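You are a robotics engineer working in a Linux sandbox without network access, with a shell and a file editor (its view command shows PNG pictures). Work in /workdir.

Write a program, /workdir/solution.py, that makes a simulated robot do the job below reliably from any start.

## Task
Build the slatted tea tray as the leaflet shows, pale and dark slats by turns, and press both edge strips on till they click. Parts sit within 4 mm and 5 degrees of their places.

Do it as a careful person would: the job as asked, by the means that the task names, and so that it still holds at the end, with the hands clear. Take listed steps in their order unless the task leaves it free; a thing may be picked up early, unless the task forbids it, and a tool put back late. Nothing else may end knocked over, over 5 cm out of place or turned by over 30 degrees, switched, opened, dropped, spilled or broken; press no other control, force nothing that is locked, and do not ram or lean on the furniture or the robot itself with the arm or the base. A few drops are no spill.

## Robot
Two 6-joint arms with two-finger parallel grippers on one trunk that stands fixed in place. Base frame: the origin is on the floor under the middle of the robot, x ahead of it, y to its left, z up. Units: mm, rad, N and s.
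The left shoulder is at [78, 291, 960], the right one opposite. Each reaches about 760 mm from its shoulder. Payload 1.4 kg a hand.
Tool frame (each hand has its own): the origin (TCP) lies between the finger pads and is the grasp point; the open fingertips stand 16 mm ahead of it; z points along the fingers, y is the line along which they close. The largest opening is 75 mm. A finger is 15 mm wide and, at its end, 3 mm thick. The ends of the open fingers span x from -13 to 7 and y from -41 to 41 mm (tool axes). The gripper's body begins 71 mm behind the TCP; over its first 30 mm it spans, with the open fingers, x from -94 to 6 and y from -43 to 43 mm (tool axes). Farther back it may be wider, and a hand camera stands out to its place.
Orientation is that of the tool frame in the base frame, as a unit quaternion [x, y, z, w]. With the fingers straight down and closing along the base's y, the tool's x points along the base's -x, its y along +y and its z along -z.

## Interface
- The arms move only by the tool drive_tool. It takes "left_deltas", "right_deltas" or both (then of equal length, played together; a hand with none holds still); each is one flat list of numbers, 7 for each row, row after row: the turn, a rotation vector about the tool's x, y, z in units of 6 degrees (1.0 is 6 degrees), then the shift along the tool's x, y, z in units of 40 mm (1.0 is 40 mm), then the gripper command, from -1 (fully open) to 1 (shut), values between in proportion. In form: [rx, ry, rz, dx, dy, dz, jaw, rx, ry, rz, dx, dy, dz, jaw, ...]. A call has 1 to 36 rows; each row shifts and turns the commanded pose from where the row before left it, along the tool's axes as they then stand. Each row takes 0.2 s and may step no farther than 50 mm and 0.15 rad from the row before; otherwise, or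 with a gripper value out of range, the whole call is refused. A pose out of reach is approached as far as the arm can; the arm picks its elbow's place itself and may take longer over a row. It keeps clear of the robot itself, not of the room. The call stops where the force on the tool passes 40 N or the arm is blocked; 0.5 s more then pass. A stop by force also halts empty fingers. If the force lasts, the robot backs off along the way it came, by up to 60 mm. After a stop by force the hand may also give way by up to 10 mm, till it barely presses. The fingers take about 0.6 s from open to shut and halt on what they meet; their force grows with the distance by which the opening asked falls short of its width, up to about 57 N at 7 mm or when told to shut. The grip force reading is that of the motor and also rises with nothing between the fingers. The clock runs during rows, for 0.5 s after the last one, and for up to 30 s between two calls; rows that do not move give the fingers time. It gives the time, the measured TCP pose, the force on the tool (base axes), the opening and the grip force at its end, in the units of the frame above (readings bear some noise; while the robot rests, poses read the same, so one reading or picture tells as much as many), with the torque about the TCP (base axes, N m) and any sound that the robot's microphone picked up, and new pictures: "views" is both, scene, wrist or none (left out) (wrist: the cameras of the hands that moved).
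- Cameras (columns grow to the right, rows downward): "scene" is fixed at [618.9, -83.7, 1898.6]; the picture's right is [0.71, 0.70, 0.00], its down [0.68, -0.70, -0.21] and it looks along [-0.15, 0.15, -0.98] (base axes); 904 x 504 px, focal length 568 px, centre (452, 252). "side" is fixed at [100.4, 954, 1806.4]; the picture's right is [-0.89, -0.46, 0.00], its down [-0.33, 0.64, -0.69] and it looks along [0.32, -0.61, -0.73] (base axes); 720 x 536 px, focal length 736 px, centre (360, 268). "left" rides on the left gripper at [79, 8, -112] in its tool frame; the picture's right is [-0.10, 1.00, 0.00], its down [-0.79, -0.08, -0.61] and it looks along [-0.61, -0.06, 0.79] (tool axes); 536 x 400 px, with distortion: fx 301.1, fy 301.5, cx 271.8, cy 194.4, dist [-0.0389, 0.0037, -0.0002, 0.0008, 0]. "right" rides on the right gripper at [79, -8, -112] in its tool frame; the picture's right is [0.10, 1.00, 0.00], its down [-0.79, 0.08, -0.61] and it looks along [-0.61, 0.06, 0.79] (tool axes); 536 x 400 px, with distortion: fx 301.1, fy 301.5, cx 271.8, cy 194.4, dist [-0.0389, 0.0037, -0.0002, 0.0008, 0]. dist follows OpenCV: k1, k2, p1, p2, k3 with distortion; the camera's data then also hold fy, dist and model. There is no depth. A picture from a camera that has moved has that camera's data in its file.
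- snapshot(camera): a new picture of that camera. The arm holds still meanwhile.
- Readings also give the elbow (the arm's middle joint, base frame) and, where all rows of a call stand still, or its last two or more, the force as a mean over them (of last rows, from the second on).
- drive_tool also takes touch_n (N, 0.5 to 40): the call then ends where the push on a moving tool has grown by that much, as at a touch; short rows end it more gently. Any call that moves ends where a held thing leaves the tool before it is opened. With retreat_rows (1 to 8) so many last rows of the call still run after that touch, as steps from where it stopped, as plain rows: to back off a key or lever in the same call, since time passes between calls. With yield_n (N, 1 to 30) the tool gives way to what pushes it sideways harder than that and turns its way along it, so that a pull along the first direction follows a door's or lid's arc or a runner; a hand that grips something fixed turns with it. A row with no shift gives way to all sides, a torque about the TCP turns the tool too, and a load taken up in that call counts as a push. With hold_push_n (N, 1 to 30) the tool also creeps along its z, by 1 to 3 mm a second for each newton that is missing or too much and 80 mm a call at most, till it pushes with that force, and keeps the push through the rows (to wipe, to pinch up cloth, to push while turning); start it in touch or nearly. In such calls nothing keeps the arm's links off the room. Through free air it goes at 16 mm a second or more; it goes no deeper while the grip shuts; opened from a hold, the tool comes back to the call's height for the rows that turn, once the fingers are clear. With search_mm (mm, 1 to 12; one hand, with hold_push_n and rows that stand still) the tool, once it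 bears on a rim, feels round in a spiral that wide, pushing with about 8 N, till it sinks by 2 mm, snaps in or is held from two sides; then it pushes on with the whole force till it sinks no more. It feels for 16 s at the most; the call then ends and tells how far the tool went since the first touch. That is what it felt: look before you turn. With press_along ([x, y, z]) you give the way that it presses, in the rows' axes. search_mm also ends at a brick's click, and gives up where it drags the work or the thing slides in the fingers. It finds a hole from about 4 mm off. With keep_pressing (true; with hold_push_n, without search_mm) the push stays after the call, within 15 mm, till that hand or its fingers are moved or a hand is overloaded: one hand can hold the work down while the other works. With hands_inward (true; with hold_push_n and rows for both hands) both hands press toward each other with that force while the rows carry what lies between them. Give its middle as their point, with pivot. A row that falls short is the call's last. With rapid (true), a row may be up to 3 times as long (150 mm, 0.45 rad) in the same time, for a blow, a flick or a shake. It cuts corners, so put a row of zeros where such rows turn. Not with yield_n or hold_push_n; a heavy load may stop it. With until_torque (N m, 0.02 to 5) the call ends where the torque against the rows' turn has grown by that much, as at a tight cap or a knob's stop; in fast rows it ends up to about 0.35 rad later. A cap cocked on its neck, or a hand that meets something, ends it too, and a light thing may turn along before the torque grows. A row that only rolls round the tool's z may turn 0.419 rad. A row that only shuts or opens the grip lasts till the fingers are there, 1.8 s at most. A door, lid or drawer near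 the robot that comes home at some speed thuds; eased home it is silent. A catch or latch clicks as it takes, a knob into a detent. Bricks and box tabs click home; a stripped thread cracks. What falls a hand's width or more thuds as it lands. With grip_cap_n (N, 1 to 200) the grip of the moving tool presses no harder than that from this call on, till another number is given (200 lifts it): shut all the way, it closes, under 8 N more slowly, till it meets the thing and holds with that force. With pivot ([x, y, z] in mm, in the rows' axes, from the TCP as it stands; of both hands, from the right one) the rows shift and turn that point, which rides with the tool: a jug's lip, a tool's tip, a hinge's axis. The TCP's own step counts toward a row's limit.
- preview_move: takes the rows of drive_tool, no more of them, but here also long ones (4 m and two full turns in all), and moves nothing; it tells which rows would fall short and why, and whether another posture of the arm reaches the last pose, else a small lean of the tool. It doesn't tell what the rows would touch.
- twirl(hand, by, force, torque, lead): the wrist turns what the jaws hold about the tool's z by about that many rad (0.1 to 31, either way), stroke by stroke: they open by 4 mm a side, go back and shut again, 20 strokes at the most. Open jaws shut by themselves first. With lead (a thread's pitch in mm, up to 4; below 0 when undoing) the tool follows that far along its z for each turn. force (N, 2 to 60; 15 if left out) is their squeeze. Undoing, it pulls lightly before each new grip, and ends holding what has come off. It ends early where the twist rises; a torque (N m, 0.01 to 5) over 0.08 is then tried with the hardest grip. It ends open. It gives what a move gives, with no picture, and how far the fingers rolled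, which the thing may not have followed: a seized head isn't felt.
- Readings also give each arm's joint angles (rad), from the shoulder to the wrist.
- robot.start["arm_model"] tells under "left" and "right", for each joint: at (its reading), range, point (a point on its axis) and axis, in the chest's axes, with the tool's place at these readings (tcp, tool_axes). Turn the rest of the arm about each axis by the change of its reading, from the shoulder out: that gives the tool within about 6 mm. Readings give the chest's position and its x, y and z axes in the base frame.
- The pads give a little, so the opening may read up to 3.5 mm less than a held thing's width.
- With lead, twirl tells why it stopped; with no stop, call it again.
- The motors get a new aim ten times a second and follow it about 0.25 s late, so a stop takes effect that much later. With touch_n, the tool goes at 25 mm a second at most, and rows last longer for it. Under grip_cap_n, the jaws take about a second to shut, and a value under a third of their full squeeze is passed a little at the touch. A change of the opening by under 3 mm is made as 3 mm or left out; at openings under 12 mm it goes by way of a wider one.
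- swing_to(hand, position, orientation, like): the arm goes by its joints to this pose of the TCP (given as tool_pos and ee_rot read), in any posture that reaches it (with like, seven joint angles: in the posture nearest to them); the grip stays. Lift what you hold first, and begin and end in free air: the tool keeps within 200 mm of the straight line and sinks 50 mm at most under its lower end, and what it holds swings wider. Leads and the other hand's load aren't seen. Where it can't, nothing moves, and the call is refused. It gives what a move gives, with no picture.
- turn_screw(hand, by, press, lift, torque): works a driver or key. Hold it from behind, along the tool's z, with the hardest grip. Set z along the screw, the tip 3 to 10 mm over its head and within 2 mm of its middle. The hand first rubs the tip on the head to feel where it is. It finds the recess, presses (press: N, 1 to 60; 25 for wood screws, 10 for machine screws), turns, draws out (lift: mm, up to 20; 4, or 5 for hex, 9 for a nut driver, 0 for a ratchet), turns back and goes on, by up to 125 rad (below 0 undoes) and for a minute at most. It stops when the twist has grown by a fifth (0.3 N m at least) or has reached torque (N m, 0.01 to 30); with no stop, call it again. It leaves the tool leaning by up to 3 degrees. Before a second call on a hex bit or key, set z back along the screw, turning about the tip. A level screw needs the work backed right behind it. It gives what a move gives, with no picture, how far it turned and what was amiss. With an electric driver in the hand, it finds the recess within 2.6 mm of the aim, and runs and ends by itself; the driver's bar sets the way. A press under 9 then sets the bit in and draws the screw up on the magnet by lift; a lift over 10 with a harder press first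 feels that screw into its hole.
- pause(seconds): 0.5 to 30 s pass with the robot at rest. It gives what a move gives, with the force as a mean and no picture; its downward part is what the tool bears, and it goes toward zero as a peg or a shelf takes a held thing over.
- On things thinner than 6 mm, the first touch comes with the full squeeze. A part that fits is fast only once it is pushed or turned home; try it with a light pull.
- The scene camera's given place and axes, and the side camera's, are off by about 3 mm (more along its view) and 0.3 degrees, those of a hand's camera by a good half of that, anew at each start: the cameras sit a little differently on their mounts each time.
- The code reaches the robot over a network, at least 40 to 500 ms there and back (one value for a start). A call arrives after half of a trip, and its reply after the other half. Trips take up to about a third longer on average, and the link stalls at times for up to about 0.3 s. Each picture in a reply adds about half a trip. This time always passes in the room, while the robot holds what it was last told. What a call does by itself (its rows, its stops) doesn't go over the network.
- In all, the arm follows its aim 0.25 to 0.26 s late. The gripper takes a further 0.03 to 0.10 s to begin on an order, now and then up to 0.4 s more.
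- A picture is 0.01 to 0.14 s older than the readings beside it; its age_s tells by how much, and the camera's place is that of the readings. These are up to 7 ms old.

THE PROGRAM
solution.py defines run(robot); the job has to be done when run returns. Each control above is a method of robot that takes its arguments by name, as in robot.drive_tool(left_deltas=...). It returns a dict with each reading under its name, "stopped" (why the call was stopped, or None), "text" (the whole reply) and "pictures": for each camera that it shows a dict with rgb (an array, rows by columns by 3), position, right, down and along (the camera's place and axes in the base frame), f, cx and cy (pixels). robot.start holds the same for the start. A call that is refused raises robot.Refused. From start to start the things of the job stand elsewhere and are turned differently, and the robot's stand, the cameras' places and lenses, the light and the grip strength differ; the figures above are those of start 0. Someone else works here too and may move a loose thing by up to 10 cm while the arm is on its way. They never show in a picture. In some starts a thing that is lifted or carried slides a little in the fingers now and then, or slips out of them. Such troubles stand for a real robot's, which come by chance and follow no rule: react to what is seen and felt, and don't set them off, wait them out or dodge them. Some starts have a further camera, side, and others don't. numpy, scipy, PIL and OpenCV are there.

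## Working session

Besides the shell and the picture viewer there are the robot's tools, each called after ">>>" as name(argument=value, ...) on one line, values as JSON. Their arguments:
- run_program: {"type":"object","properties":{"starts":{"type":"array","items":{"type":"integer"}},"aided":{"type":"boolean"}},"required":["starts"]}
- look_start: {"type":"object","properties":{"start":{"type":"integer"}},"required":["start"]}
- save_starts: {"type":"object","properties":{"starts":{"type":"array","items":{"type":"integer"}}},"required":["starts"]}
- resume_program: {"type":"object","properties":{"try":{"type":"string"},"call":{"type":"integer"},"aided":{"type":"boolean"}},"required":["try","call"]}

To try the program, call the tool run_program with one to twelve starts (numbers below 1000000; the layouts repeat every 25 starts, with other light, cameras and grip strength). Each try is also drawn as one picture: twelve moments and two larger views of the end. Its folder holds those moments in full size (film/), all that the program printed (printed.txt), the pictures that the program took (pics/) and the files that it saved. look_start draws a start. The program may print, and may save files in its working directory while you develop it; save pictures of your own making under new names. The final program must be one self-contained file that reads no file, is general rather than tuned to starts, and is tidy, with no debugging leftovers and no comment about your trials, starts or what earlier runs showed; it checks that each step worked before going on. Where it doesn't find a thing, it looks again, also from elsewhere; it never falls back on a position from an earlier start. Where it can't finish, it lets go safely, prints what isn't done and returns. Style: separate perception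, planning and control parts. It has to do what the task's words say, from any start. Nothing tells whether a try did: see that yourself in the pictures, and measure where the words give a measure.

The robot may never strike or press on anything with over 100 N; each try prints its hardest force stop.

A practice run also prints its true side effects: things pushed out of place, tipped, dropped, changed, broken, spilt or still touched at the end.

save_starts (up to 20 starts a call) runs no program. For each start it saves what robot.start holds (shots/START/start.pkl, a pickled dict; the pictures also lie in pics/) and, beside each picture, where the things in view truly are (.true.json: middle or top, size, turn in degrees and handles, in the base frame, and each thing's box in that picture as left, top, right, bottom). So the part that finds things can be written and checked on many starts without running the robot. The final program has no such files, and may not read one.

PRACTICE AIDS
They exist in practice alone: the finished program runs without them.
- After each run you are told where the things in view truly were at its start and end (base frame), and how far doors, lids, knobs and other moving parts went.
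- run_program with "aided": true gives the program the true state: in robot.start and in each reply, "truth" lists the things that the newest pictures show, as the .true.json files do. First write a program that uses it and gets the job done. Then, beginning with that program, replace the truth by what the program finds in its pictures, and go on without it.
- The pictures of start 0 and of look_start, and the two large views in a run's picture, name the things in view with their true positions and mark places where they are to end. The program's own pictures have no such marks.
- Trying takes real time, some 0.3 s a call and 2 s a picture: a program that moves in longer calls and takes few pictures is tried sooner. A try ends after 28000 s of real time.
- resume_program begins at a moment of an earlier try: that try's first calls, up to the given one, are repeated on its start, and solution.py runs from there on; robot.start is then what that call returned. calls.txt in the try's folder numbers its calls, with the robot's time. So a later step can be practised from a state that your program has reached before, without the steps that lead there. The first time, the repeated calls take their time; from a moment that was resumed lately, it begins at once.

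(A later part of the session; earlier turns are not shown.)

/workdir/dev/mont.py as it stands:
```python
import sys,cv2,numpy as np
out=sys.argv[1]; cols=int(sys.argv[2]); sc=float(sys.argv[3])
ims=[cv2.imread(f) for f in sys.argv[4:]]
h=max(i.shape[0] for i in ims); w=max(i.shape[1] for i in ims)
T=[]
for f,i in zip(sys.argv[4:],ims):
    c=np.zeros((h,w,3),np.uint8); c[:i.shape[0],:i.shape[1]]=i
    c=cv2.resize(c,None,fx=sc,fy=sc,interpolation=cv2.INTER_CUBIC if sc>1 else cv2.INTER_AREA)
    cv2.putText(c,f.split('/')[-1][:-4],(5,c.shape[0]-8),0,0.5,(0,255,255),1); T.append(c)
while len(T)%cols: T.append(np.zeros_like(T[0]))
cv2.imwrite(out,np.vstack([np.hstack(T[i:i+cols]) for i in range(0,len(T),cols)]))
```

```bash
cd /workdir && sed -n '156,250p' runs/044_start148/trace.txt | sed 's/  */ /g; s/\[ /[/g; s/ \]/]/g' | sed -E 's/ e \[[^]]*\] \[[^]]*\]//' | cut -c1-215
```

```text
 330.6 #168 carry_out bearer(557.5 329.4 740.0|1.0) left off0 p10 open30 ->(385.9 70.2 775.5|-89.2) pl1 c0.0/0.0
 338.5 #169 . l [554.2 328.6 846.4] F [-4.5 -0.8 0.1] o30.1 
 338.5 #170 LOOK 32 ok l[-0.2 -0.2 0.2][0. -0.1 0.1] M98 fr93
 341.4 #171 . l [554.4 330.6 788.9] F [-12.6 -0.9 1.] o30.1 
 341.4 #172 LOOK 33 ok l[-0.7 -0.9 -1.3][-0. -0. 0.] M56 fr63 be56
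 343.2 #173 . l [554.5 330.8 785.5] F [-8.4 -1.5 0.1] o30.1 
 345.1 #174 . l [555.8 330.6 763.7] F [-2.3 0.2 0.9] o30.1 
 346.2 #175 . l [555.5 331.1 760.7] F [-6.3 -0.5 1.3] o30.1 
 347.6 #176 . l [555.6 330.3 757.6] F [3. -0.1 2.6] o30.1 
 347.6 #176 tool left [0. 0. 0.8]
 348.7 #177 . l [555.7 330.2 757.2] F [2.6 1.3 0.7] o30.1 
 350.4 #178 . l [555.3 330.7 757.1] F [0.5 -0.8 1.] o11.0 
 352.9 #179 . r [241.3 -163. 929.7] F [3. -0.1 0.4] o75.0 
 359.4 #180 . l [385.3 76. 843.5] F [0.4 -0.1 -1.5] o10.9 [-3.6 -2.6 47.1 -3.7 1.6 54.7]
 359.4 #183 tool left [0. 0.2 0.]
 359.4 #183 LOOK 34 ok l[0.6 0.9 0.3][0.1 -0.2 0.] r[0.8 0.1 0.4][0. -0. -0.1] grip[-0.6 0.2 0.3][-0.5 -0.2 -0.1] off[-4.5 -2.9 46.4 -4.7 0.4 55.6] M57 fr86 dr65 be57
 365.6 #184 . l [388.1 68. 835.5] F [0.3 0.3 0.4] o10.9 [4.5 2.7 37.4 4.2 1.6 49.1]
 367.1 #185 . l [386.5 69.9 828.3] F [4.9 -2.2 0.4] o10.9 [2.5 0.8 30.6 2.3 0.5 41.5]
 367.1 #188 LOOK 35 ok l[-0.2 -0.2 0.2][0.1 -0.1 0.1] r[-0. 0. 0.][-0. -0. -0.] grip[-0.2 0.1 -0.1][-0.1 0.4 0.1] off[1.6 -1.1 30.2 1.5 -2.3 39.4] M55 fr86 dr63 be55
 367.1 #188 _work_in 
 373.5 #189 . l [386.2 71. 816.5] F [-1.4 1.8 3.] o10.9 [0.9 0.6 21.8 0.9 0.1 26.3]
 373.5 #189 follow 
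 377.6 #190 . l [386.6 71.6 813.1] F [-1.3 0.4 0.7] o10.9 [0.2 1. 19.7 0.2 0.5 21.5]
 379.1 #191 . l [383.5 72.3 816.7] F [2.3 -1.3 -1.3] o10.9 [-0.1 -1.8 20.1 -0.2 -3.1 28.5]
 380.8 #192 . l [385.3 75.8 811.5] F [-2.4 1.5 1.7] o10.9 [-4.3 -0.5 20.2 -4.3 -0.5 17.8]
 382.4 #193 . l [385.4 75.4 802.5] F [-1. 0.7 2.4] o10.9 [-4.2 -0.7 14.3 -4.4 -0.1 5.7]
 383.9 #194 . l [385. 75.2 797.] F [-2.1 2. 2.6] o10.9 [-4.1 -1.2 10.3 -4.4 -0.5 -1.4]
 383.9 #194 follow 
 388.0 #195 . l [386.7 70.5 792.2] F [-1.5 1. 1.1] o10.9 [0.6 1.3 5.4 0.4 0.5 -6.1]
 389.5 #196 . l [387.2 70.6 790.1] F [-0.5 -0.5 2.4] o10.9 [0.5 1.7 3.5 0.2 1. -8.4]
 389.5 #199 SLID [1.5 -0.5 1.6] [0.9 7.2 -0.] 4.2s
 389.5 #199 LOOK 36 ok l[0.1 0.1 -0.4][0. 0.1 0.] r[-0.1 0. 0.1][-0.1 0. -0.] grip[-0.1 -0.6 0.1][-0.3 0. -0.5] off[3. 0.8 23.6 -1.1 -2.3 -24.1] M72 fr89 dr72 be72
 396.8 #200 . l [386.6 66.6 840.1] F [5.7 -4.1 -0.9] o10.9 [8.5 -0.2 48.6 8.5 -1.1 51.2]
 396.8 #203 LOOK 37 ok l[0.1 -0.3 0.4][-0. -0. 0.1] r[-0. 0.1 0.2][0. 0. -0.] grip[-0. 0.1 0.1][-0.3 0.1 -0.] off[7.6 -1.8 48.5 7.6 -3.3 50.6] M65 fr88 dr72 be65
 402.8 #204 . l [386.9 69.3 830.6] F [1.7 -1.5 -0.4] o10.9 [6. 0.4 37. 5.9 -0.3 43.9]
 404.2 #205 . l [387.7 72.4 824.3] F [1.5 -1.9 0.7] o10.9 [3.2 1.4 29.3 3. 0.5 39.1]
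 405.4 #206 . l [387.5 72.9 824.4] F [0.8 -1.1 -0.3] o10.9 [2.6 0.6 30. 2.4 1. 38.8]
 405.4 #209 LOOK 38 ok l[-0.1 -0.2 0.2][0. 0. 0.] r[-0.1 0.1 -0.1][0. 0. -0.] grip[-0.2 0.1 0.1][-0.3 0.1 -0.1] off[2.1 -0.8 29.8 2. -0.9 38.8] M53 fr86 be53
 405.4 #211 LOOK 39 ok l[-0. 0. -0.][-0. -0. -0.] r[0. 0. -0.][-0. 0. -0.] grip[-0.2 0.1 0.1][-0.3 0.1 -0.1] off[2.1 -0.8 29.8 1.9 -0.8 38.8] M54 fr87 be54
 405.4 #211 MISHAP the bearer has shifted in the fingers
 405.4 #211 recover
 414.9 #212 . l [384.8 74.3 822.] F [5.7 -3.4 -0.3] o10.9 [1. -1.9 27.8 0.9 -1.9 36.1]
 416.3 #213 . l [382. 77.1 840.2] F [0.2 0.4 -2.6] o10.9 [-1.9 -4.8 46.8 -2. -4.7 53.5]
 417.4 #214 . r [239.5 -163.9 928.1] F [-0.1 1. -0.2] o75.0 
 418.4 #215 . r [239.5 -163.9 928.1] F [1.2 1.8 0.3] o75.0 
 418.4 #215 put_down left
 421.9 #216 . l [544. 208.8 861.8] F [-8.2 1.5 -1.3] o10.9 [-132.3 161.9 88.6 -134.5 156.4 53.8]
 421.9 #218 LOOK 40 ok l[-0.1 0.7 -1.1][-0.4 -0. -0.] grip[-0.1 0.1 0.][-0.2 -0. -0.] off[-133.5 160.4 89.7 -135.6 156.2 55.2] M90 fr75 be90
 426.3 #219 . l [559.9 206.1 766.5] F [-14.1 3. 0.8] o10.9 [-129.9 177.3 -6.6 -132.1 172.4 -41.6]
 427.3 #220 . l [562.9 206.2 764.6] F [-12.7 1.7 0.7] o10.9 [-130. 180.8 -7.7 -132.4 174.9 -44.4]
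 428.5 #221 . l [563.4 205.9 765.] F [-11. 3.2 0.3] o10.9 [-129.6 181. -6.9 -132.2 175.7 -44.4]
 430.2 #222 . l [563.6 205.8 764.1] F [-8.9 1.3 3.5] o10.9 [-129.6 181.2 -8.1 -132. 175.9 -45.1]
 432.0 #223 . l [563.4 205.8 758.9] F [-0.9 1. 0.8] o21.9 
 434.3 #224 . l [553.5 207.8 837.] F [-0.8 0. -1.2] o21.9 room4/6 q [12.3 65.7 0. 34.8 78.9 81. -77.7]
 434.3 #226 LOOK 41 ok l[0.5 0.5 -0.][-0.1 -0.1 -0.] M75 fr65 be75*
 434.3 #226 survey
 443.4 #227 . l [177.4 522.7 989.2] F [1. 0.8 0.4] o21.9 
 451.3 #228 . r [177.9 -520.7 989.9] F [0.1 0.2 0.] o75.0 
 451.3 #230 SURVEY frame(425.7 70.6 740.1|90.6) seated edge strip(346.1 581.0 740.0|89.4) edge strip(508.4 383.5 740.0|0.7) seated bearer(562.3 234.6 740.0|-91.5) pale slat(405.6 -206.5 740.0|-90.6) pale slat(343.3 
 451.3 #230 carry_out bearer(562.3 234.6 740.0|-91.5) left off0 p15 open30 ->(385.7 70.2 775.6|-89.4) pl1 c0.0/0.0
 463.9 #231 . l [555.5 244. 845.3] F [-5. -0.4 -1.1] o29.9 
 463.9 #233 LOOK 42 ok l[0.4 0.9 -0.][-0.2 -0. 0.1] M78 fr69 be78*
 467.7 #234 . l [562.4 242.7 792.6] F [-1. 0.3 1.8] o29.9 
 467.7 #236 LOOK 43 ok l[-0.6 0.5 0.8][0.1 0. 0.1] M72 fr69 be72
 470.3 #237 . l [560.2 240.4 784.2] F [-5.2 0.8 -0.4] o29.9 
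 471.3 #238 . l [561.9 239.6 782.5] F [2.7 0.8 -0.3] o29.9 
 472.4 #239 . l [560.1 239.1 781.9] F [1.8 -0.9 0.2] o29.9 
 473.5 #240 . l [561. 238.6 785.3] F [5. 0.2 -1.3] o29.9 
 475.4 #241 . l [565. 238.4 767.9] F [4.4 -0.7 1.] o29.9 
 476.5 #242 . l [559.3 239.2 760.2] F [5.9 -0.6 -0.2] o29.9 
 477.7 #243 . l [560. 238.9 761.6] F [-2. -0.5 -0.3] o29.9 
 479.3 #244 . l [561. 239.3 755.8] F [6.7 -0.4 0.9] o29.8 
 479.3 #244 tool left [0. 0. -0.5]
 480.4 #245 . l [560.9 239.3 756.3] F [1.9 -0.5 1.8] o29.9 
 482.1 #246 . l [561.5 239.2 756.2] F [-1.6 0. 1.4] o11.4 
 489.9 #247 . r [241.9 -165.2 928.9] F [2. 1.1 0.6] o75.0 
 494.8 #248 . l [384.6 74.5 845.8] F [7.3 -2.6 -0.7] o11.4 [-0.7 -1.8 50.2 -0.8 -0.4 57.9]
 494.8 #251 tool left [0. -0.2 0.]
 494.8 #251 LOOK 44 ok l[0.6 -0.1 -0.2][0.1 -0.2 0.1] r[0.3 0.2 -0.][0.1 -0. -0.1] grip[-3.7 -0.4 4.3][-0.1 2.4 -0.3] off[-6.2 -2.3 59.7 -6.2 -5.1 56.8] M66 fr88 dr74 be66*
 499.4 #252 . l [387.8 70.5 829.4] F [-1.7 1.6 0.4] o11.4 [-0.5 2.7 39.7 -0.5 1. 44.]
 500.9 #253 . l [386.5 68.8 823.6] F [-0.3 -0.2 0.7] o11.4 [1.5 0.5 32.1 1.3 0.5 40.]
 500.9 #256 LOOK 45 ok l[-0.2 -0.2 0.2][-0. 0. 0.1] r[-0. 0.1 -0.4][-0. 0. 0.] grip[-0. -0.1 0.1][0.1 -0.1 0.] off[1.3 -0.6 32.5 1.2 -1.2 40.6] M77 fr88 dr72 be77
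 500.9 #256 _work_in 
 505.1 #257 . l [387. 68.2 813.1] F [-0.5 -0.3 2.9] o11.4 [2.1 0.3 21.5 2. 1.1 29.9]
 505.1 #257 follow 
 509.2 #258 . l [386.9 69. 808.2] F [0.4 -0.5 0.5] o11.2 [1.2 0.6 17.6 1.1 0.5 23.9]
 510.7 #259 . l [384.7 71.2 813.5] F [0.5 -1. -2.2] o11.2 [-0.7 -1.2 19.4 -1. -2. 32.7]
 512.4 #260 . l [385.6 74.3 805.7] F [-2.2 1.7 1.6] o11.2 [-4.4 -1.2 17.7 -4.4 -0.2 18.9]
 514.0 #261 . l [385.6 73.8 795.] F [-2.4 0.7 1.5] o11.2 [-4.2 -1.5 10.4 -4.2 0.1 4.6]
 515.5 #262 . l [385.5 73. 787.2] F [-1.3 2. 3.] o11.2 [-3.4 -1.4 3.9 -3.5 -0.2 -4.4]
 516.6 #263 . l [385.4 71.3 783.9] F [-2.5 2.9 3.3] o11.2 [-1.8 -1.2 0.9 -1.9 -0.7 -7.9]
 516.6 #266 SLID [-2.6 -0.1 2.7] [0.5 8.9 0.1] 2.0s
 516.6 #266 LOOK 46 ok l[-0. 0.6 -0.2][-0. 0.1 -0.2] r[-0.1 0.1 -0.][-0. -0. -0.] grip[0.3 -0.1 -0.2][-0.1 -0.1 -0.] off[-2.1 -2.3 25.6 -6.9 -0.8 -26.2] M74 fr88 dr62 be74
 523.7 #267 . l [385.6 58. 837.5] F [0.8 -1.1 -1.] o11.2 [11.1 -0. 49.2 11.1 -2.2 55.1]
 523.7 #270 LOOK 47 ok l[-0.2 -0.2 0.3][0. 0. 0.2] r[0. 0.1 0.2][0. -0. -0.] grip[0.1 0.1 -0.1][-0.5 0.1 0.] off[10.7 -1.2 49.4 10.6 -4.6 54.8] M79 fr87 dr65 be79
```

```bash
cd /workdir && python3 dev/mont.py /tmp/m3.png 1 1.0 runs/044_start148/look036.jpg runs/044_start148/look037.jpg runs/044_start148/look039.jpg runs/044_start148/look056.jpg
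```

```text
(no output)
```

View /tmp/m3.png

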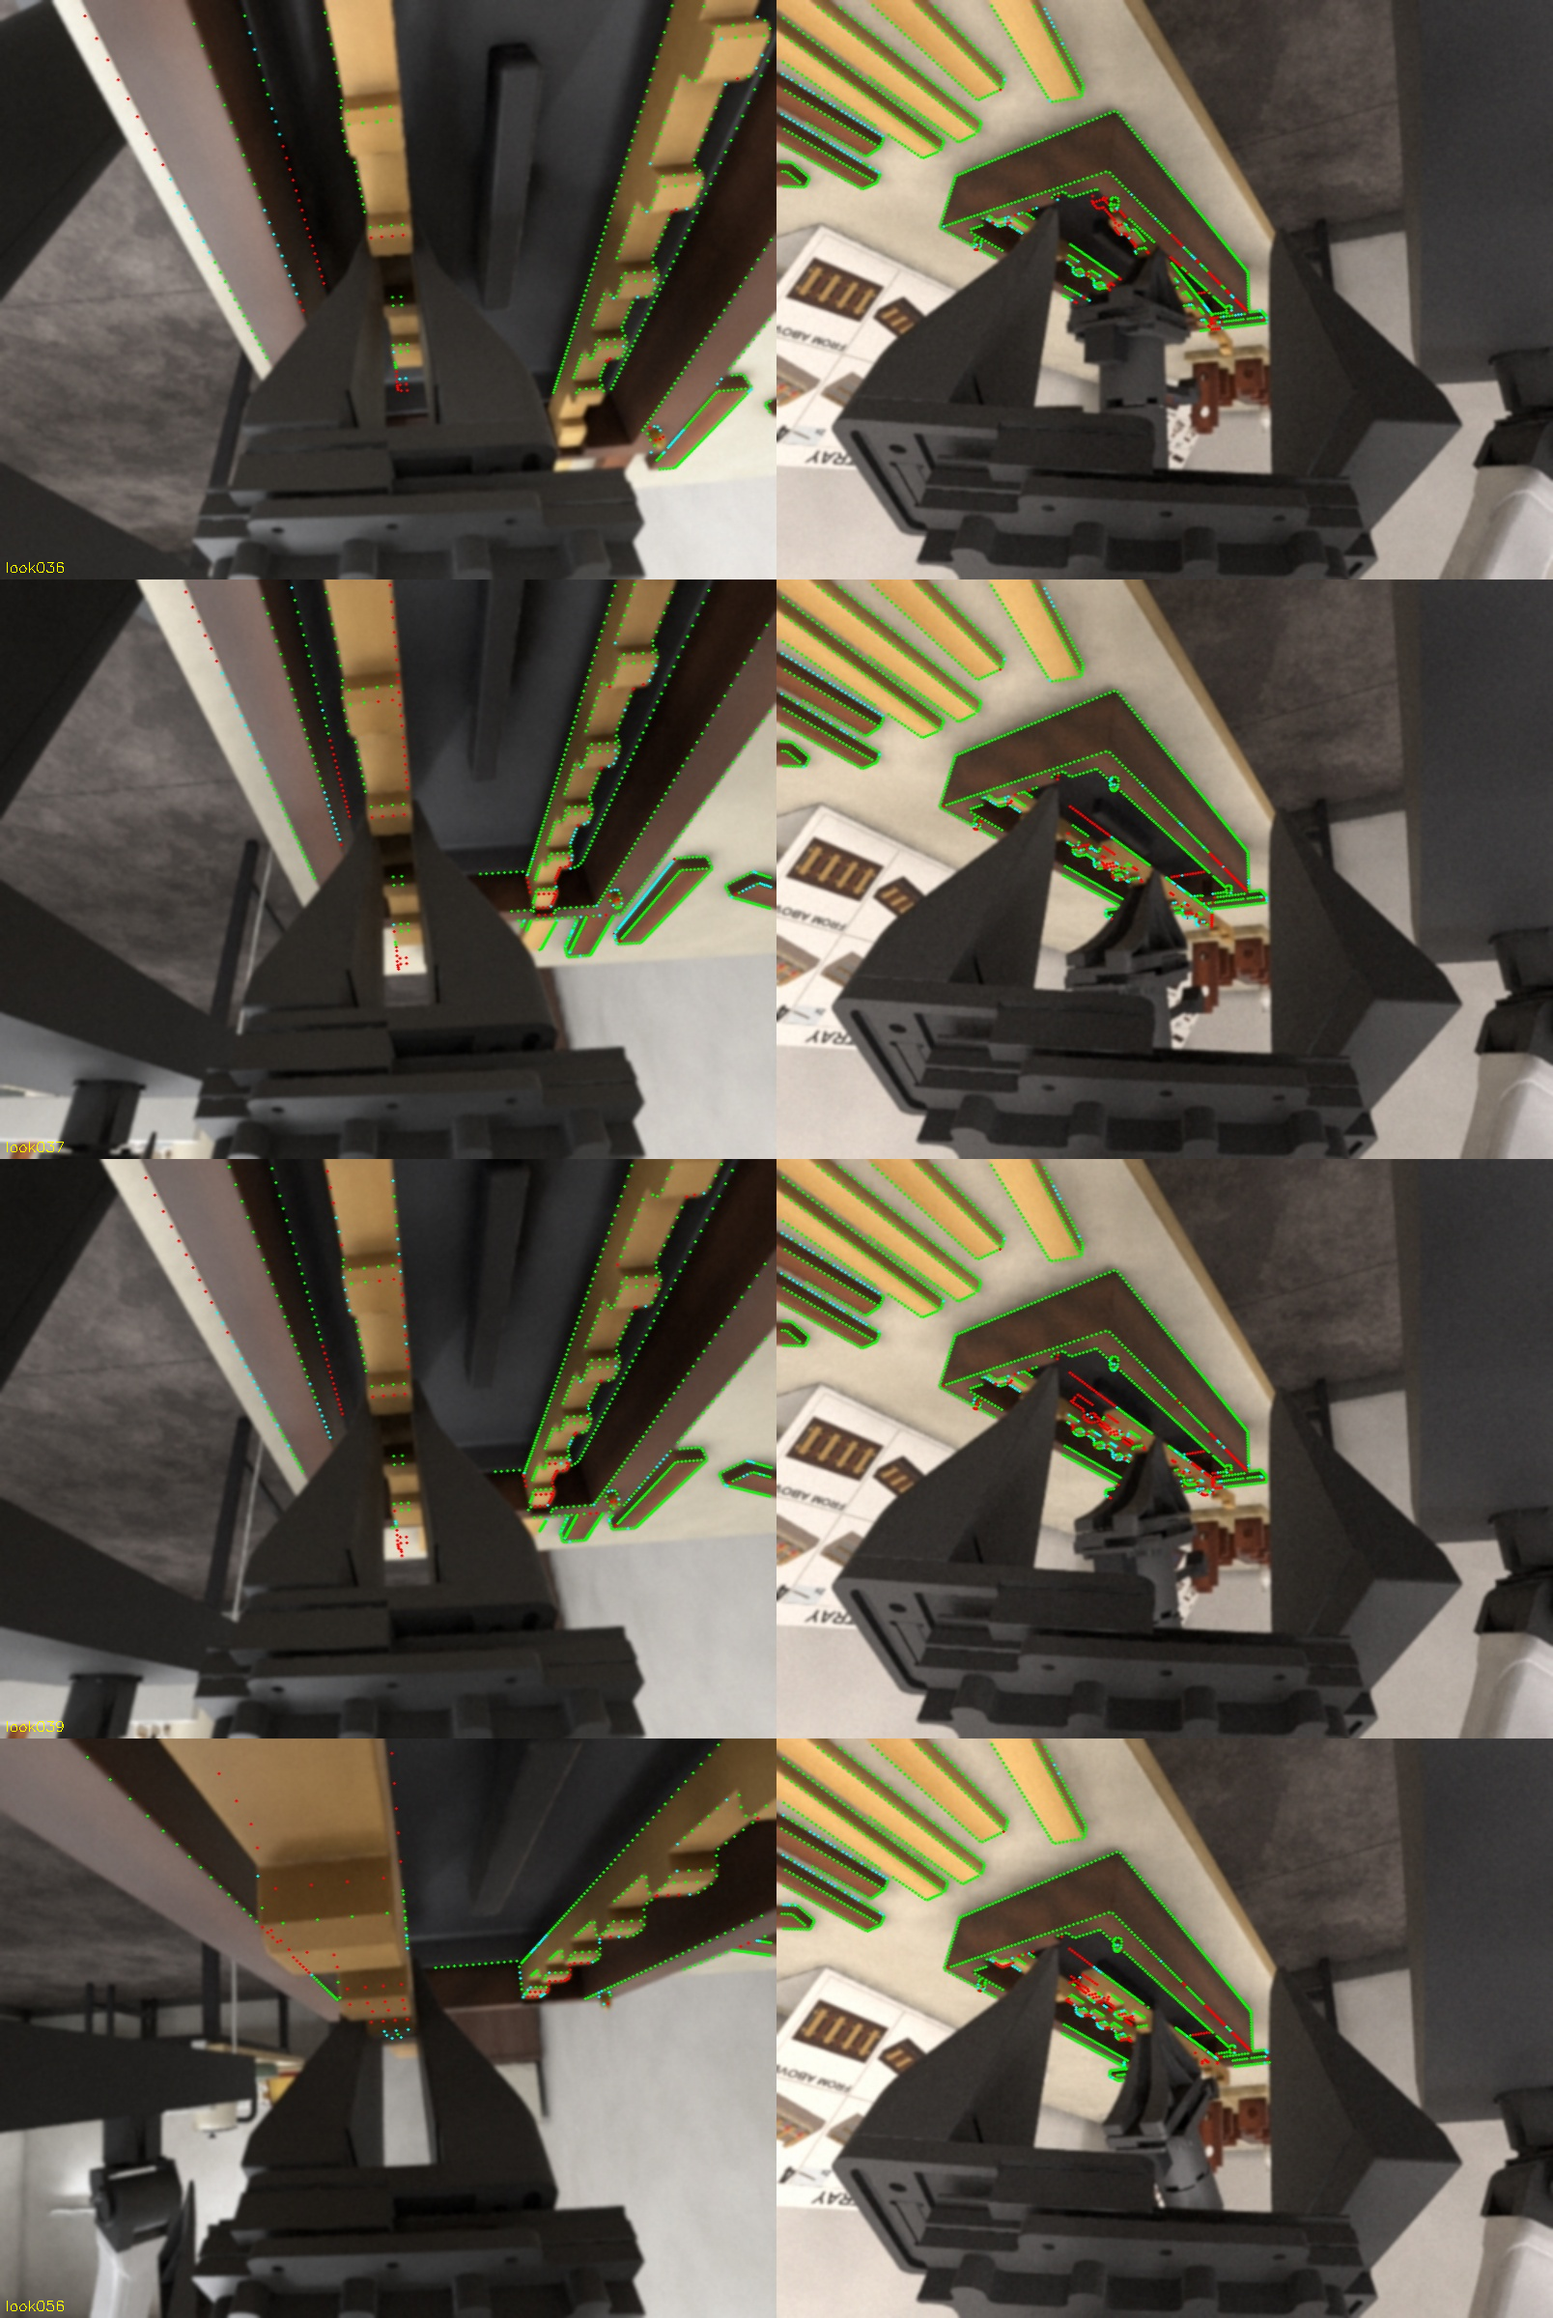

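```bash
cd /workdir && python3 dev/mont.py /tmp/m3.png 3 1.0 runs/044_start148/look032.jpg runs/044_start148/look033.jpg runs/044_start148/look040.jpg runs/044_start148/look041.jpg runs/044_start148/look042.jpg runs/044_start148/look043.jpg; sed -n '322,345p' runs/044_start148/trace.txt | sed 's/  */ /g; s/\[ /[/g; s/ \]/]/g' | sed -E 's/ e \[[^]]*\] \[[^]]*\]//' | cut -c1-200
```

```text
 664.9 #344 recover
 666.0 #345 . l [376.9 64.1 832.4] F [2.3 -1.2 -0.7] o11.4 [1.7 -6.8 48.8 1.6 -12.6 52.]
 667.1 #346 . l [371.9 66.6 838.9] F [0.2 -0.9 -2.8] o11.4 [-0.9 -12. 56.2 -1. -17.6 57.7]
 668.2 #347 . r [240.1 -164.7 929.] F [-0.9 1.4 1.2] o75.0 
 669.3 #348 . r [240.4 -164.8 928.6] F [0. 1. 1.] o75.0 
 669.3 #348 put_down left
 672.6 #349 . l [518.5 204.9 899.1] F [-4.4 0. -1.4] o11.4 [-122.8 137.9 187.5 -156.5 129.8 53.]
 672.6 #351 SLID [2.2 -0.1 5.6] [-0.2 27.6 0.3] 0.9s
 672.6 #351 LOOK 57 ok l[0.1 0.3 -1.][0. 0.1 0.] grip[-0. -0. -0.][-0. 0. -0.] off[-74. 136. 243.5 -198.5 129.4 7.5] M76 fr39 be1 be76
 678.4 #352 . l [559.1 196.8 795.5] F [-7.3 2.3 7.9] o11.4 [-68.1 177.1 135.7 -185. 171.1 -94.8]
 678.4 #352 MISHAP something is in the way of the bearer
 678.4 #352 recover
 680.4 #353 . l [558.6 197.7 795.9] F [-15.8 1.4 0.7] o11.4 [-70.4 176.4 135.1 -184.5 170.8 -93.4]
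 683.5 #354 . l [496.2 210.1 934.] F [6.7 -1.1 -0.3] o11.4 [-83.4 116. 273.3 -197.7 106.9 44.7] room3/3 q [10.4 42.8 0. 54.9 80.6 73.3 -79.1]
 684.5 #355 . r [240.4 -164.8 928.5] F [-1.2 0. 1.4] o75.0 
 685.6 #356 . r [240.3 -164.9 928.5] F [0.2 0.1 0.6] o75.0 
 685.6 #356 put_down left
 685.6 #356 HIGH
 685.6 #356 MISHAP the left arm cannot reach
 685.6 #356 recover
 686.9 #357 . l [495.6 210.6 933.] F [-0.5 -1. 0.] o11.4 [-83.7 115.6 272.4 -198.4 106.2 43.6] room3/3 q [10.4 42.7 0. 55.3 80.4 73.4 -79.1]
 687.9 #358 . l [486.9 212.3 933.7] F [-6.2 0.3 -3.3] o11.4 [-85.4 108.3 273.2 -200.3 96.2 44.3] room3/4 q [10.3 41. 0. 58. 80.2 73.4 -79.2]
 689.0 #359 . r [240.3 -164.9 928.5] F [-0.1 1.5 0.6] o75.0 
 690.0 #360 . r [240.3 -164.9 928.4] F [-0.4 0.7 0.9] o75.0 
```

View /tmp/m3.png

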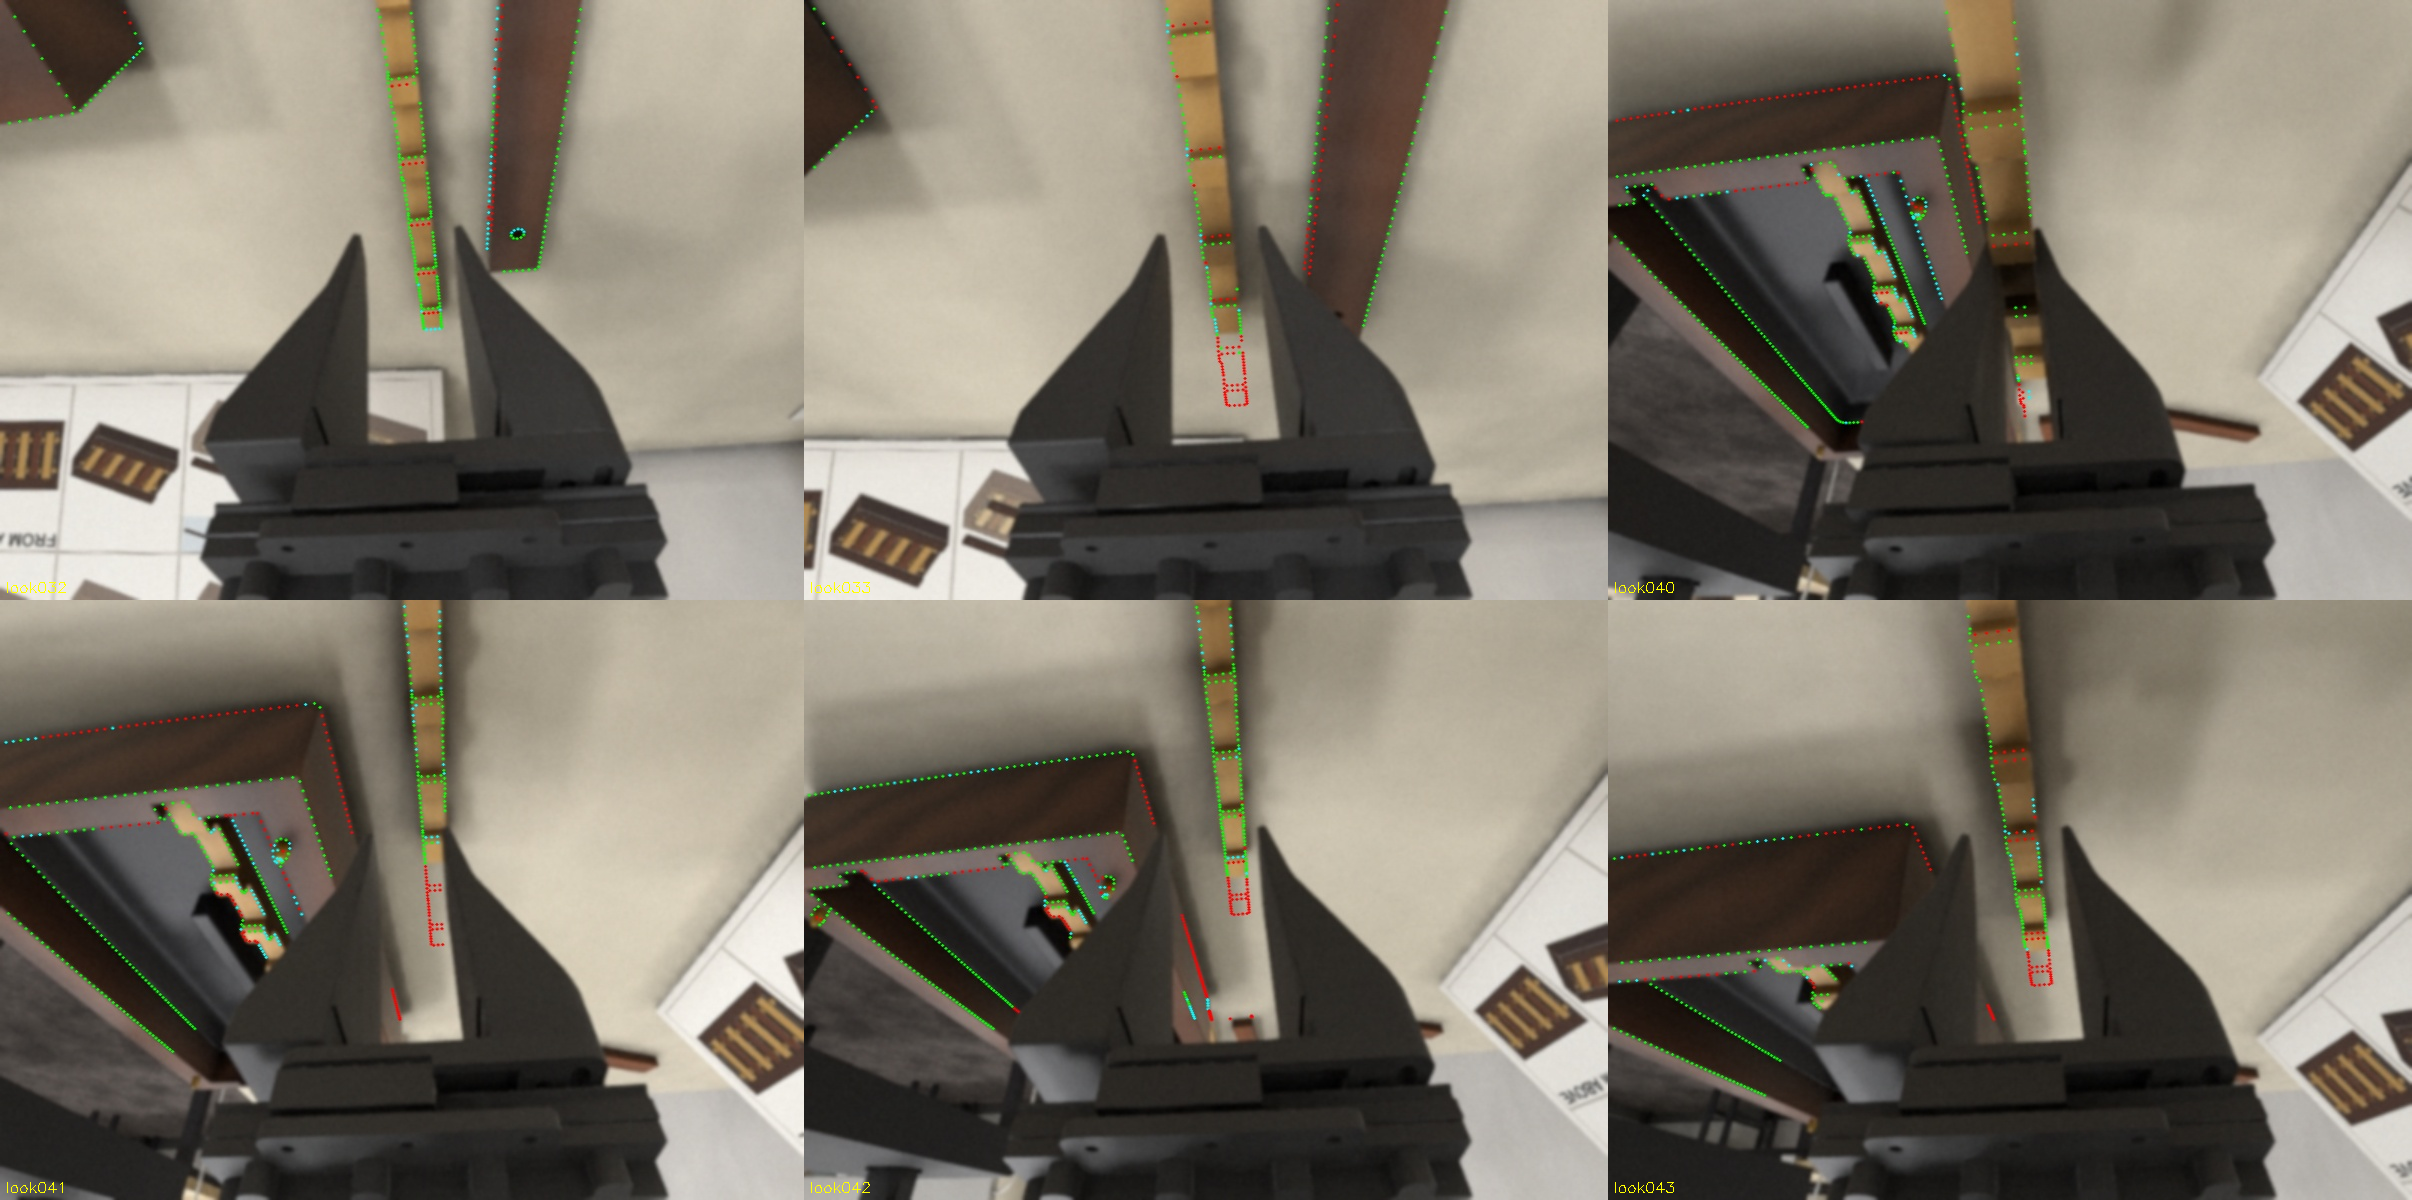

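```bash
cd /workdir && cat src/d_survey.py; python3 dev/summ.py 044_start133 | cut -c1-200 | tail -12; n=$(grep -n press_strip runs/044_start133/trace.txt | head -1 | cut -d: -f1); sed -n "$((n-8)),$((n+24))p" runs/044_start133/trace.txt | sed 's/  */ /g; s/\[ /[/g; s/ \]/]/g' | cut -c1-190
```

```text
# ======================================================================================
# Perception: finding parts, and free room, in a picture of the whole table
# ======================================================================================

CELL = 3.0
GRID = np.stack(np.meshgrid(np.arange(220, 920, CELL), np.arange(-680, 760, CELL), indexing="ij"), axis=-1)


def cells_of(points):
    """Row and column in the table's grid."""
    cells = np.rint((np.asarray(points)[..., :2] - GRID[0, 0]) / CELL).astype(int)
    return tuple(np.moveaxis(np.clip(cells, 0, np.array(GRID.shape[:2]) - 1), -1, 0))


def fill_hull(points):
    mask = np.zeros(GRID.shape[:2], np.uint8)
    corners = np.rint((points[:, 1::-1] - GRID[0, 0, ::-1]) / CELL * 16).astype(np.int32)
    return cv2.fillConvexPoly(mask, cv2.convexHull(corners), 1, shift=4) > 0


def distance_inside(mask):
    """How far each cell lies from the mask's border, in mm."""
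    return (cv2.distanceTransform(mask.astype(np.uint8), cv2.DIST_L2, 5) - 0.5) * CELL


def grown(mask, margin):
    return distance_inside(~mask) <= margin


def ramp(values, low, high):
    return np.clip((values - low) / (high - low), 0, 1)


def template(size, yaw, smear):
    """Averaging kernels for a rectangle's inside, surround and ends. Its height smears it sideways."""
    half = np.ceil((np.hypot(*size[:2]) / 2 + np.linalg.norm(smear) + 20) / CELL)
    cells = np.dstack(np.mgrid[-half:half + 1, -half:half + 1]) * CELL
    beyond = np.array([np.abs((cells + share * smear) @ rotation((0, 0, yaw))[:2, :2]) - size[:2] / 2
                       for share in (-0.5, 0, 0.5)])
    outside = beyond.max(axis=-1).min(axis=0)
    kernels = (ramp(outside, 0.5, -2.5) * ramp(outside, -30, -27), ramp(outside, 1.5, 4.5) * ramp(outside, 11, 8),
               ramp(outside, 4, 7) * ramp(outside, 20, 17) * ramp(beyond[1, ..., 1], 0.5, -2.5))
    return [(kernel / kernel.sum()).astype(np.float32) for kernel in kernels]


class TopView:
    """A picture laid out on the table's grid and sorted into materials."""

    LEAST_SCORE = 0.6

    def __init__(self, view):
        self.view = view
        cells = np.dstack([GRID, np.full(GRID.shape[:2], TABLE_Z)])
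        self.open = view.cast(cells.reshape(-1, 3), [])[0].reshape(GRID.shape[:2]) > 0.98
        self.table_colour = self._table_colour()
        self.bare = self.materials(0.0)[TABLE] > 0.5

    def _colours(self, height):
        pixels = self.view.project(np.dstack([GRID, np.full(GRID.shape[:2], TABLE_Z + height)]))
        return self.view.colours(pixels) + 4.0, self.view.contains(pixels) & self.open

    def _table_colour(self):
        """The bare table's colour in each cell, as the light falls."""
        colours, seen = self._colours(0.0)
        logs = np.log(colours)
        middle = seen & (np.abs(GRID - (520, 30)) < (210, 480)).all(axis=-1)
        if middle.sum() < 500:
            return COLOURS[TABLE]
        usual = np.median(logs[middle & (logs[..., 2] >= np.percentile(logs[middle][:, 2], 45))], axis=0)
        x, y = ((GRID - GRID[middle].mean(axis=0)) / 400).transpose(2, 0, 1)
        terms, light = np.stack([np.ones_like(x), x, y, y * y], axis=-1), 0.0
        for tolerance in (0.25, 0.15, 0.12):
            miss = logs - usual - light
            alike = middle & (np.maximum(np.abs(miss[..., 1]), 2.5 * np.abs(miss[..., 0] - miss[..., 2])) < tolerance)
            known = terms[alike]
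            light = terms @ np.linalg.solve(known.T @ known + 5 * np.eye(4), known.T @ (logs[alike] - usual))
        return np.exp(usual + np.clip(light, -0.5, 0.5))

    def materials(self, height):
        """For each material, how much each cell looks like it at this height over the table."""
        colours, seen = self._colours(height)
        red, light, blue = np.log(colours / self.table_colour).astype(np.float32).transpose(2, 0, 1)
        redder, yellower = cv2.medianBlur(red - light, 3), cv2.medianBlur(light - blue, 3)
        dim = seen * ramp(light, -0.25, -0.45)
        brown = dim * ramp(redder, 0.04, 0.1) * ramp(redder - yellower, 0.0, 0.07)
        return {TABLE: seen * ramp(light, -0.6, -0.45) * ramp(np.abs(yellower - 0.02), 0.085, 0.055)
                * ramp(redder, 0.09, 0.05),
                PALE: seen * ramp(yellower, 0.08, 0.18) * ramp(yellower - redder, -0.03, 0.04),
                DARK: brown * ramp(redder, 0.14, 0.24), WALNUT: brown,
                BLACK: dim * ramp(yellower, 0.0, -0.05) * ramp(redder, 0.06, 0.02)}

    def silhouette(self, body, height):
        """The cells that a body covers in the picture."""
        origin = self.view.node.pose[:3, 3]
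        corners = [solid.corners for solid in body.shape.solids if solid.material != BRASS]
        rays = transform(body.pose, np.vstack(corners)) - origin
        return fill_hull(origin + rays * ((TABLE_Z + height - origin[2]) / np.minimum(rays[:, 2:], -1.0)))

    def shows_gone(self, body):
        """Whether there is bare table where the body should show."""
        return distance_inside(self.silhouette(body, 0.0) & self.bare).max() > 7

    def table_top(self):
        """The cells within the table's outline."""
        core = distance_inside(self.bare) > 8
        _, labels, stats, _ = cv2.connectedComponentsWithStats(core.astype(np.uint8))
        pieces = np.flatnonzero(stats[1:, cv2.CC_STAT_AREA] > 0.15 * stats[1:, cv2.CC_STAT_AREA].max()) + 1
        return np.pad(fill_hull(GRID[self.bare & grown(np.isin(labels, pieces), 12)])[1:-1, 1:-1], 1)

    def find(self, kind, count, known, table, materials):
        """The likeliest poses for so many parts of a kind, away from the bodies already known."""
        height = min(kind.size[2], WALL_Z)
        maps = self.materials(height / 2)
        taken = np.zeros(GRID.shape[:2], bool)
        for body in known:
            taken |= self.silhouette(body, height / 2)
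        alike = (np.max([maps[material] for material in materials], axis=0) * ~taken).astype(np.float32)
        inside = alike + np.float32(0.4) * taken
        around = (np.maximum(maps[TABLE], 0.7 * taken) * table + 0.7 * ~table * (1 - inside)).astype(np.float32)
        sight = np.array([520, 30, TABLE_Z]) - self.view.node.pose[:3, 3]
        smear = sight[:2] / sight[2] * height * (height > 30)
        yaws = np.linspace(0, np.pi, int(kind.size[0] / 4), endpoint=False)
        scores = np.array([sum(weight * cv2.filter2D(image, -1, kernel) for weight, image, kernel in
                               zip((1, 1, -0.6), (inside, around, alike * table), template(kind.size, yaw, smear))) - 1
                           for yaw in yaws])
        scores *= distance_inside(table) > 6
        found = []
        while len(found) < count and scores.max() > self.LEAST_SCORE:
            turn, row, column = np.unravel_index(scores.argmax(), scores.shape)
            found.append(flat_pose(*GRID[row, column], TABLE_Z, yaws[turn]))
            scores *= ~grown(fill_hull(transform(found[-1], kind.shape.bounds.corners)), 9)
        return found
L383 pale slat(460 -257|88) right off13 p30 ->(430 139 788|0) pl3 | 57s c16 in1 w0 lk68-73 
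L409 dark slat(572 -251|-88) right off0 p10 ->(433 -45 788|0) pl0 | 57s c20 in1 w1 lk74-79 
L440 hook dark slat(618 -246 739|-87) | 42s c8 in0 w0 lk80-81 
L454 dark slat(529 -252|-90) right off0 p10 ->(432 29 788|0) pl1 | 59s c19 in1 w1 lk82-87 
L484 dark slat(720 -262|12) right off17 p38 ->(382 -176|-15) plNone | 35s c14 in0 w0 lk88-91 
L505 dark slat(379 -174|-15) left off0 p25 ->(431 103 788|0) pl2 | 67s c23 in1 w1 lk92-97 
L539 strip(543 351 739|0) left off0 p10 ->(355 28 800|-89) pl1 | 81s c33 in1 w4 lk98-103 
L586 press_strip strip(356 29 800|-89) | 28s c14 in0 w0 lk104-104  !the edge strip did not click
L603 recover | 21s c6 in0 w0 lk 
L612 press_strip strip(356 29 800|-89) | 33s c14 in0 w0 lk105-105  !the edge strip did not click
L629 recover | 13s c5 in0 w0 lk 
L637 press_strip strip(356 29 800|-89) | 46s c18 in0 w0 lk106-106  !the edge strip did not click
1161.8 #580 . l [355.6 32.3 824.9] e [-2.7 -0.8 -5.7] [0.6 0.6 0.1] F [1.2 -0.3 -1.4] o29.2 [-0.4 -1.2 0.8 -0.8 -0.8 14.6]
1163.5 #581 . l [355.2 30.7 819.5] e [-3.5 -1.3 3.4] [-0.7 0.9 -0.] F [-2.4 3.9 2.4] o29.2 [0.5 -1.4 -0.5 0.5 -1.6 4.9]
1165.0 #582 . l [355.3 30.8 819.1] e [-4.1 -1.6 9.6] [-0.7 0.9 -0.1] F [-3.2 3.1 6.5] o29.2 [0.4 -1.3 -0.9 0.4 -1.5 4.5]
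1165.0 #585 LOOK 102 ok l[0.3 -0.1 -0.1][-0.1 -0. 0.] r[-0.3 -0.5 -0.5][-0.1 0.1 0.1] grip[-0.3 0.1 -0.8][-0.2 1.2 0.] off[0.5 0. 0.8 0.5 0.5 0.8] M89 fr90 ed89 be61
1168.8 #586 . l [355.2 31.2 819.4] e [-4. -1.6 4.7] [-0.7 0.8 -0.1] F [-3.5 2.8 2.4] o29.2 [-0.2 -1.4 1.3 -0.2 -0.8 1.3]
1170.5 #587 . l [356.4 31.6 816.8] e [-2.9 -1.1 1.9] [-0.3 0.9 -0.1] F [-0.9 0.4 1.6] o38.0 
1172.0 #588 . l [356.5 33.5 835.5] e [-2.7 0.4 -5.6] [0.8 0.6 0.2] F [-1.9 0.7 -3.5] o38.4 
1172.0 #591 LOOK 103 ok l[-0.4 -0.2 0.3][0. 0.1 0.] r[-0.1 0.1 0.1][0. 0. 0.] seat[-0.1 -0.1 -0.2 -0.1 0.6 -0.] M86 fr89 be65
1172.0 #591 press_strip edge strip(356.9 29.5 800.7|-89.1)
1178.6 #592 . l [353.9 30.7 841.6] e [-1.1 -0.9 -1.5] [-0.1 0.3 -0.4] F [0.6 -0.3 0.1] o0.0 
1178.6 #593 LOOK 104 ok l[-0.1 0. 0.2][-0.1 -0.2 0.] seat[0.1 0.2 0. 0.1 0.5 -0.1] fr89
1180.8 #594 . l [352.8 31.1 838.1] e [0.5 0.1 1.4] [0.1 -0.1 0.2] F [0.6 -1.8 2.1] o0.0 
1183.3 #595 . l [352.2 30.7 827.9] e [1.7 -1.7 17.2] [-0.1 -0.3 0.2] F [4.2 -2.8 9.7] o0.0 
1184.8 #596 . l [352.2 30.8 827.5] e [2.4 -2. 22.8] [-0.1 -0.4 0.2] F [2.9 -1.5 13.2] o0.0 
1186.2 #597 . l [351.8 31. 827.] e [2.5 -2.1 28.4] [-0.4 -0.7 0.1] F [1.1 -0.3 15.5] o0.0 
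1187.8 #598 . l [351.7 30.9 826.6] e [2.1 -2.4 33.9] [-0.4 -0.7 0.1] F [1.1 0.3 18.6] o0.0 
1189.2 #599 . l [352.3 31.8 826.1] e [3.2 -2.1 39.4] [-0.6 -1. 0.3] F [-2.1 2.5 22.] o0.0 
1190.8 #600 . l [351.5 30.7 826.2] e [4. -1.9 45.4] [-0.7 -1.1 0.1] F [0.6 0.6 22.7] o0.0 
1192.2 #601 . l [352.1 31.6 825.9] e [3.7 -3.6 51.1] [-0.8 -1.1 0.3] F [-1.3 1.6 27.] o0.0 
1193.7 #602 . l [351.4 30.8 825.8] e [4.7 -3.2 57.] [-0.8 -1.1 0.1] F [-0.6 2.6 28.7] o0.0 
1195.2 #603 . l [351.1 32.2 822.8] e [3.7 -3.8 60.] [-0.7 -1.1 0.2] F [-2.2 2.7 31.8] o0.0 
1196.7 #604 . l [350.5 31.8 821.5] e [3. -2. 64.8] [-0.5 -1. 0.2] F [-4. 4.5 32.6] o0.0 
1199.8 #605 . l [351. 31.7 843.4] e [-1.2 0.8 -3.3] [0.5 0.3 0.2] F [-1.4 0.9 0.] o0.0 
1200.9 #606 . l [350.3 31.1 843.5] e [-0.7 -0.6 0.1] [0.1 -0. 0.] F [-1.7 2. 0.] o0.0 
1200.9 #606 MISHAP the edge strip did not click
1200.9 #606 recover
1202.0 #607 . l [349.7 30.6 843.5] e [-0.6 -0.6 0.] [-0.1 0. -0.] F [-1. 1.5 -0.5] o0.0 
1203.1 #608 . l [349.8 30.6 843.5] e [0.1 -0. 0.] [-0. -0. 0.] F [-0.7 1.2 0.2] o0.0 
1204.2 #609 . r [209.7 -202.6 931.5] e [-0.7 -0. -0.2] [0. 0.2 0.1] F [0.6 -0.3 -0.3] o75.2 
1205.4 #610 . r [209.6 -202.3 931.6] e [-0.4 0.6 0.1] [0.1 0.1 0.] F [0.8 -0.8 0.3] o75.2 
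1205.4 #610 survey
1214.8 #612 . l [175.3 517.8 990.9] e [-1.6 -2.5 0.5] [-0.1 0.4 -0.] F [-0.5 -0.2 -1.3] o0.0 
1222.7 #613 . r [178.3 -517.7 991.2] e [0.8 3.1 1.3] [0. -0.2 0.4] F [0. 0.3 -1.] o75.2 
```

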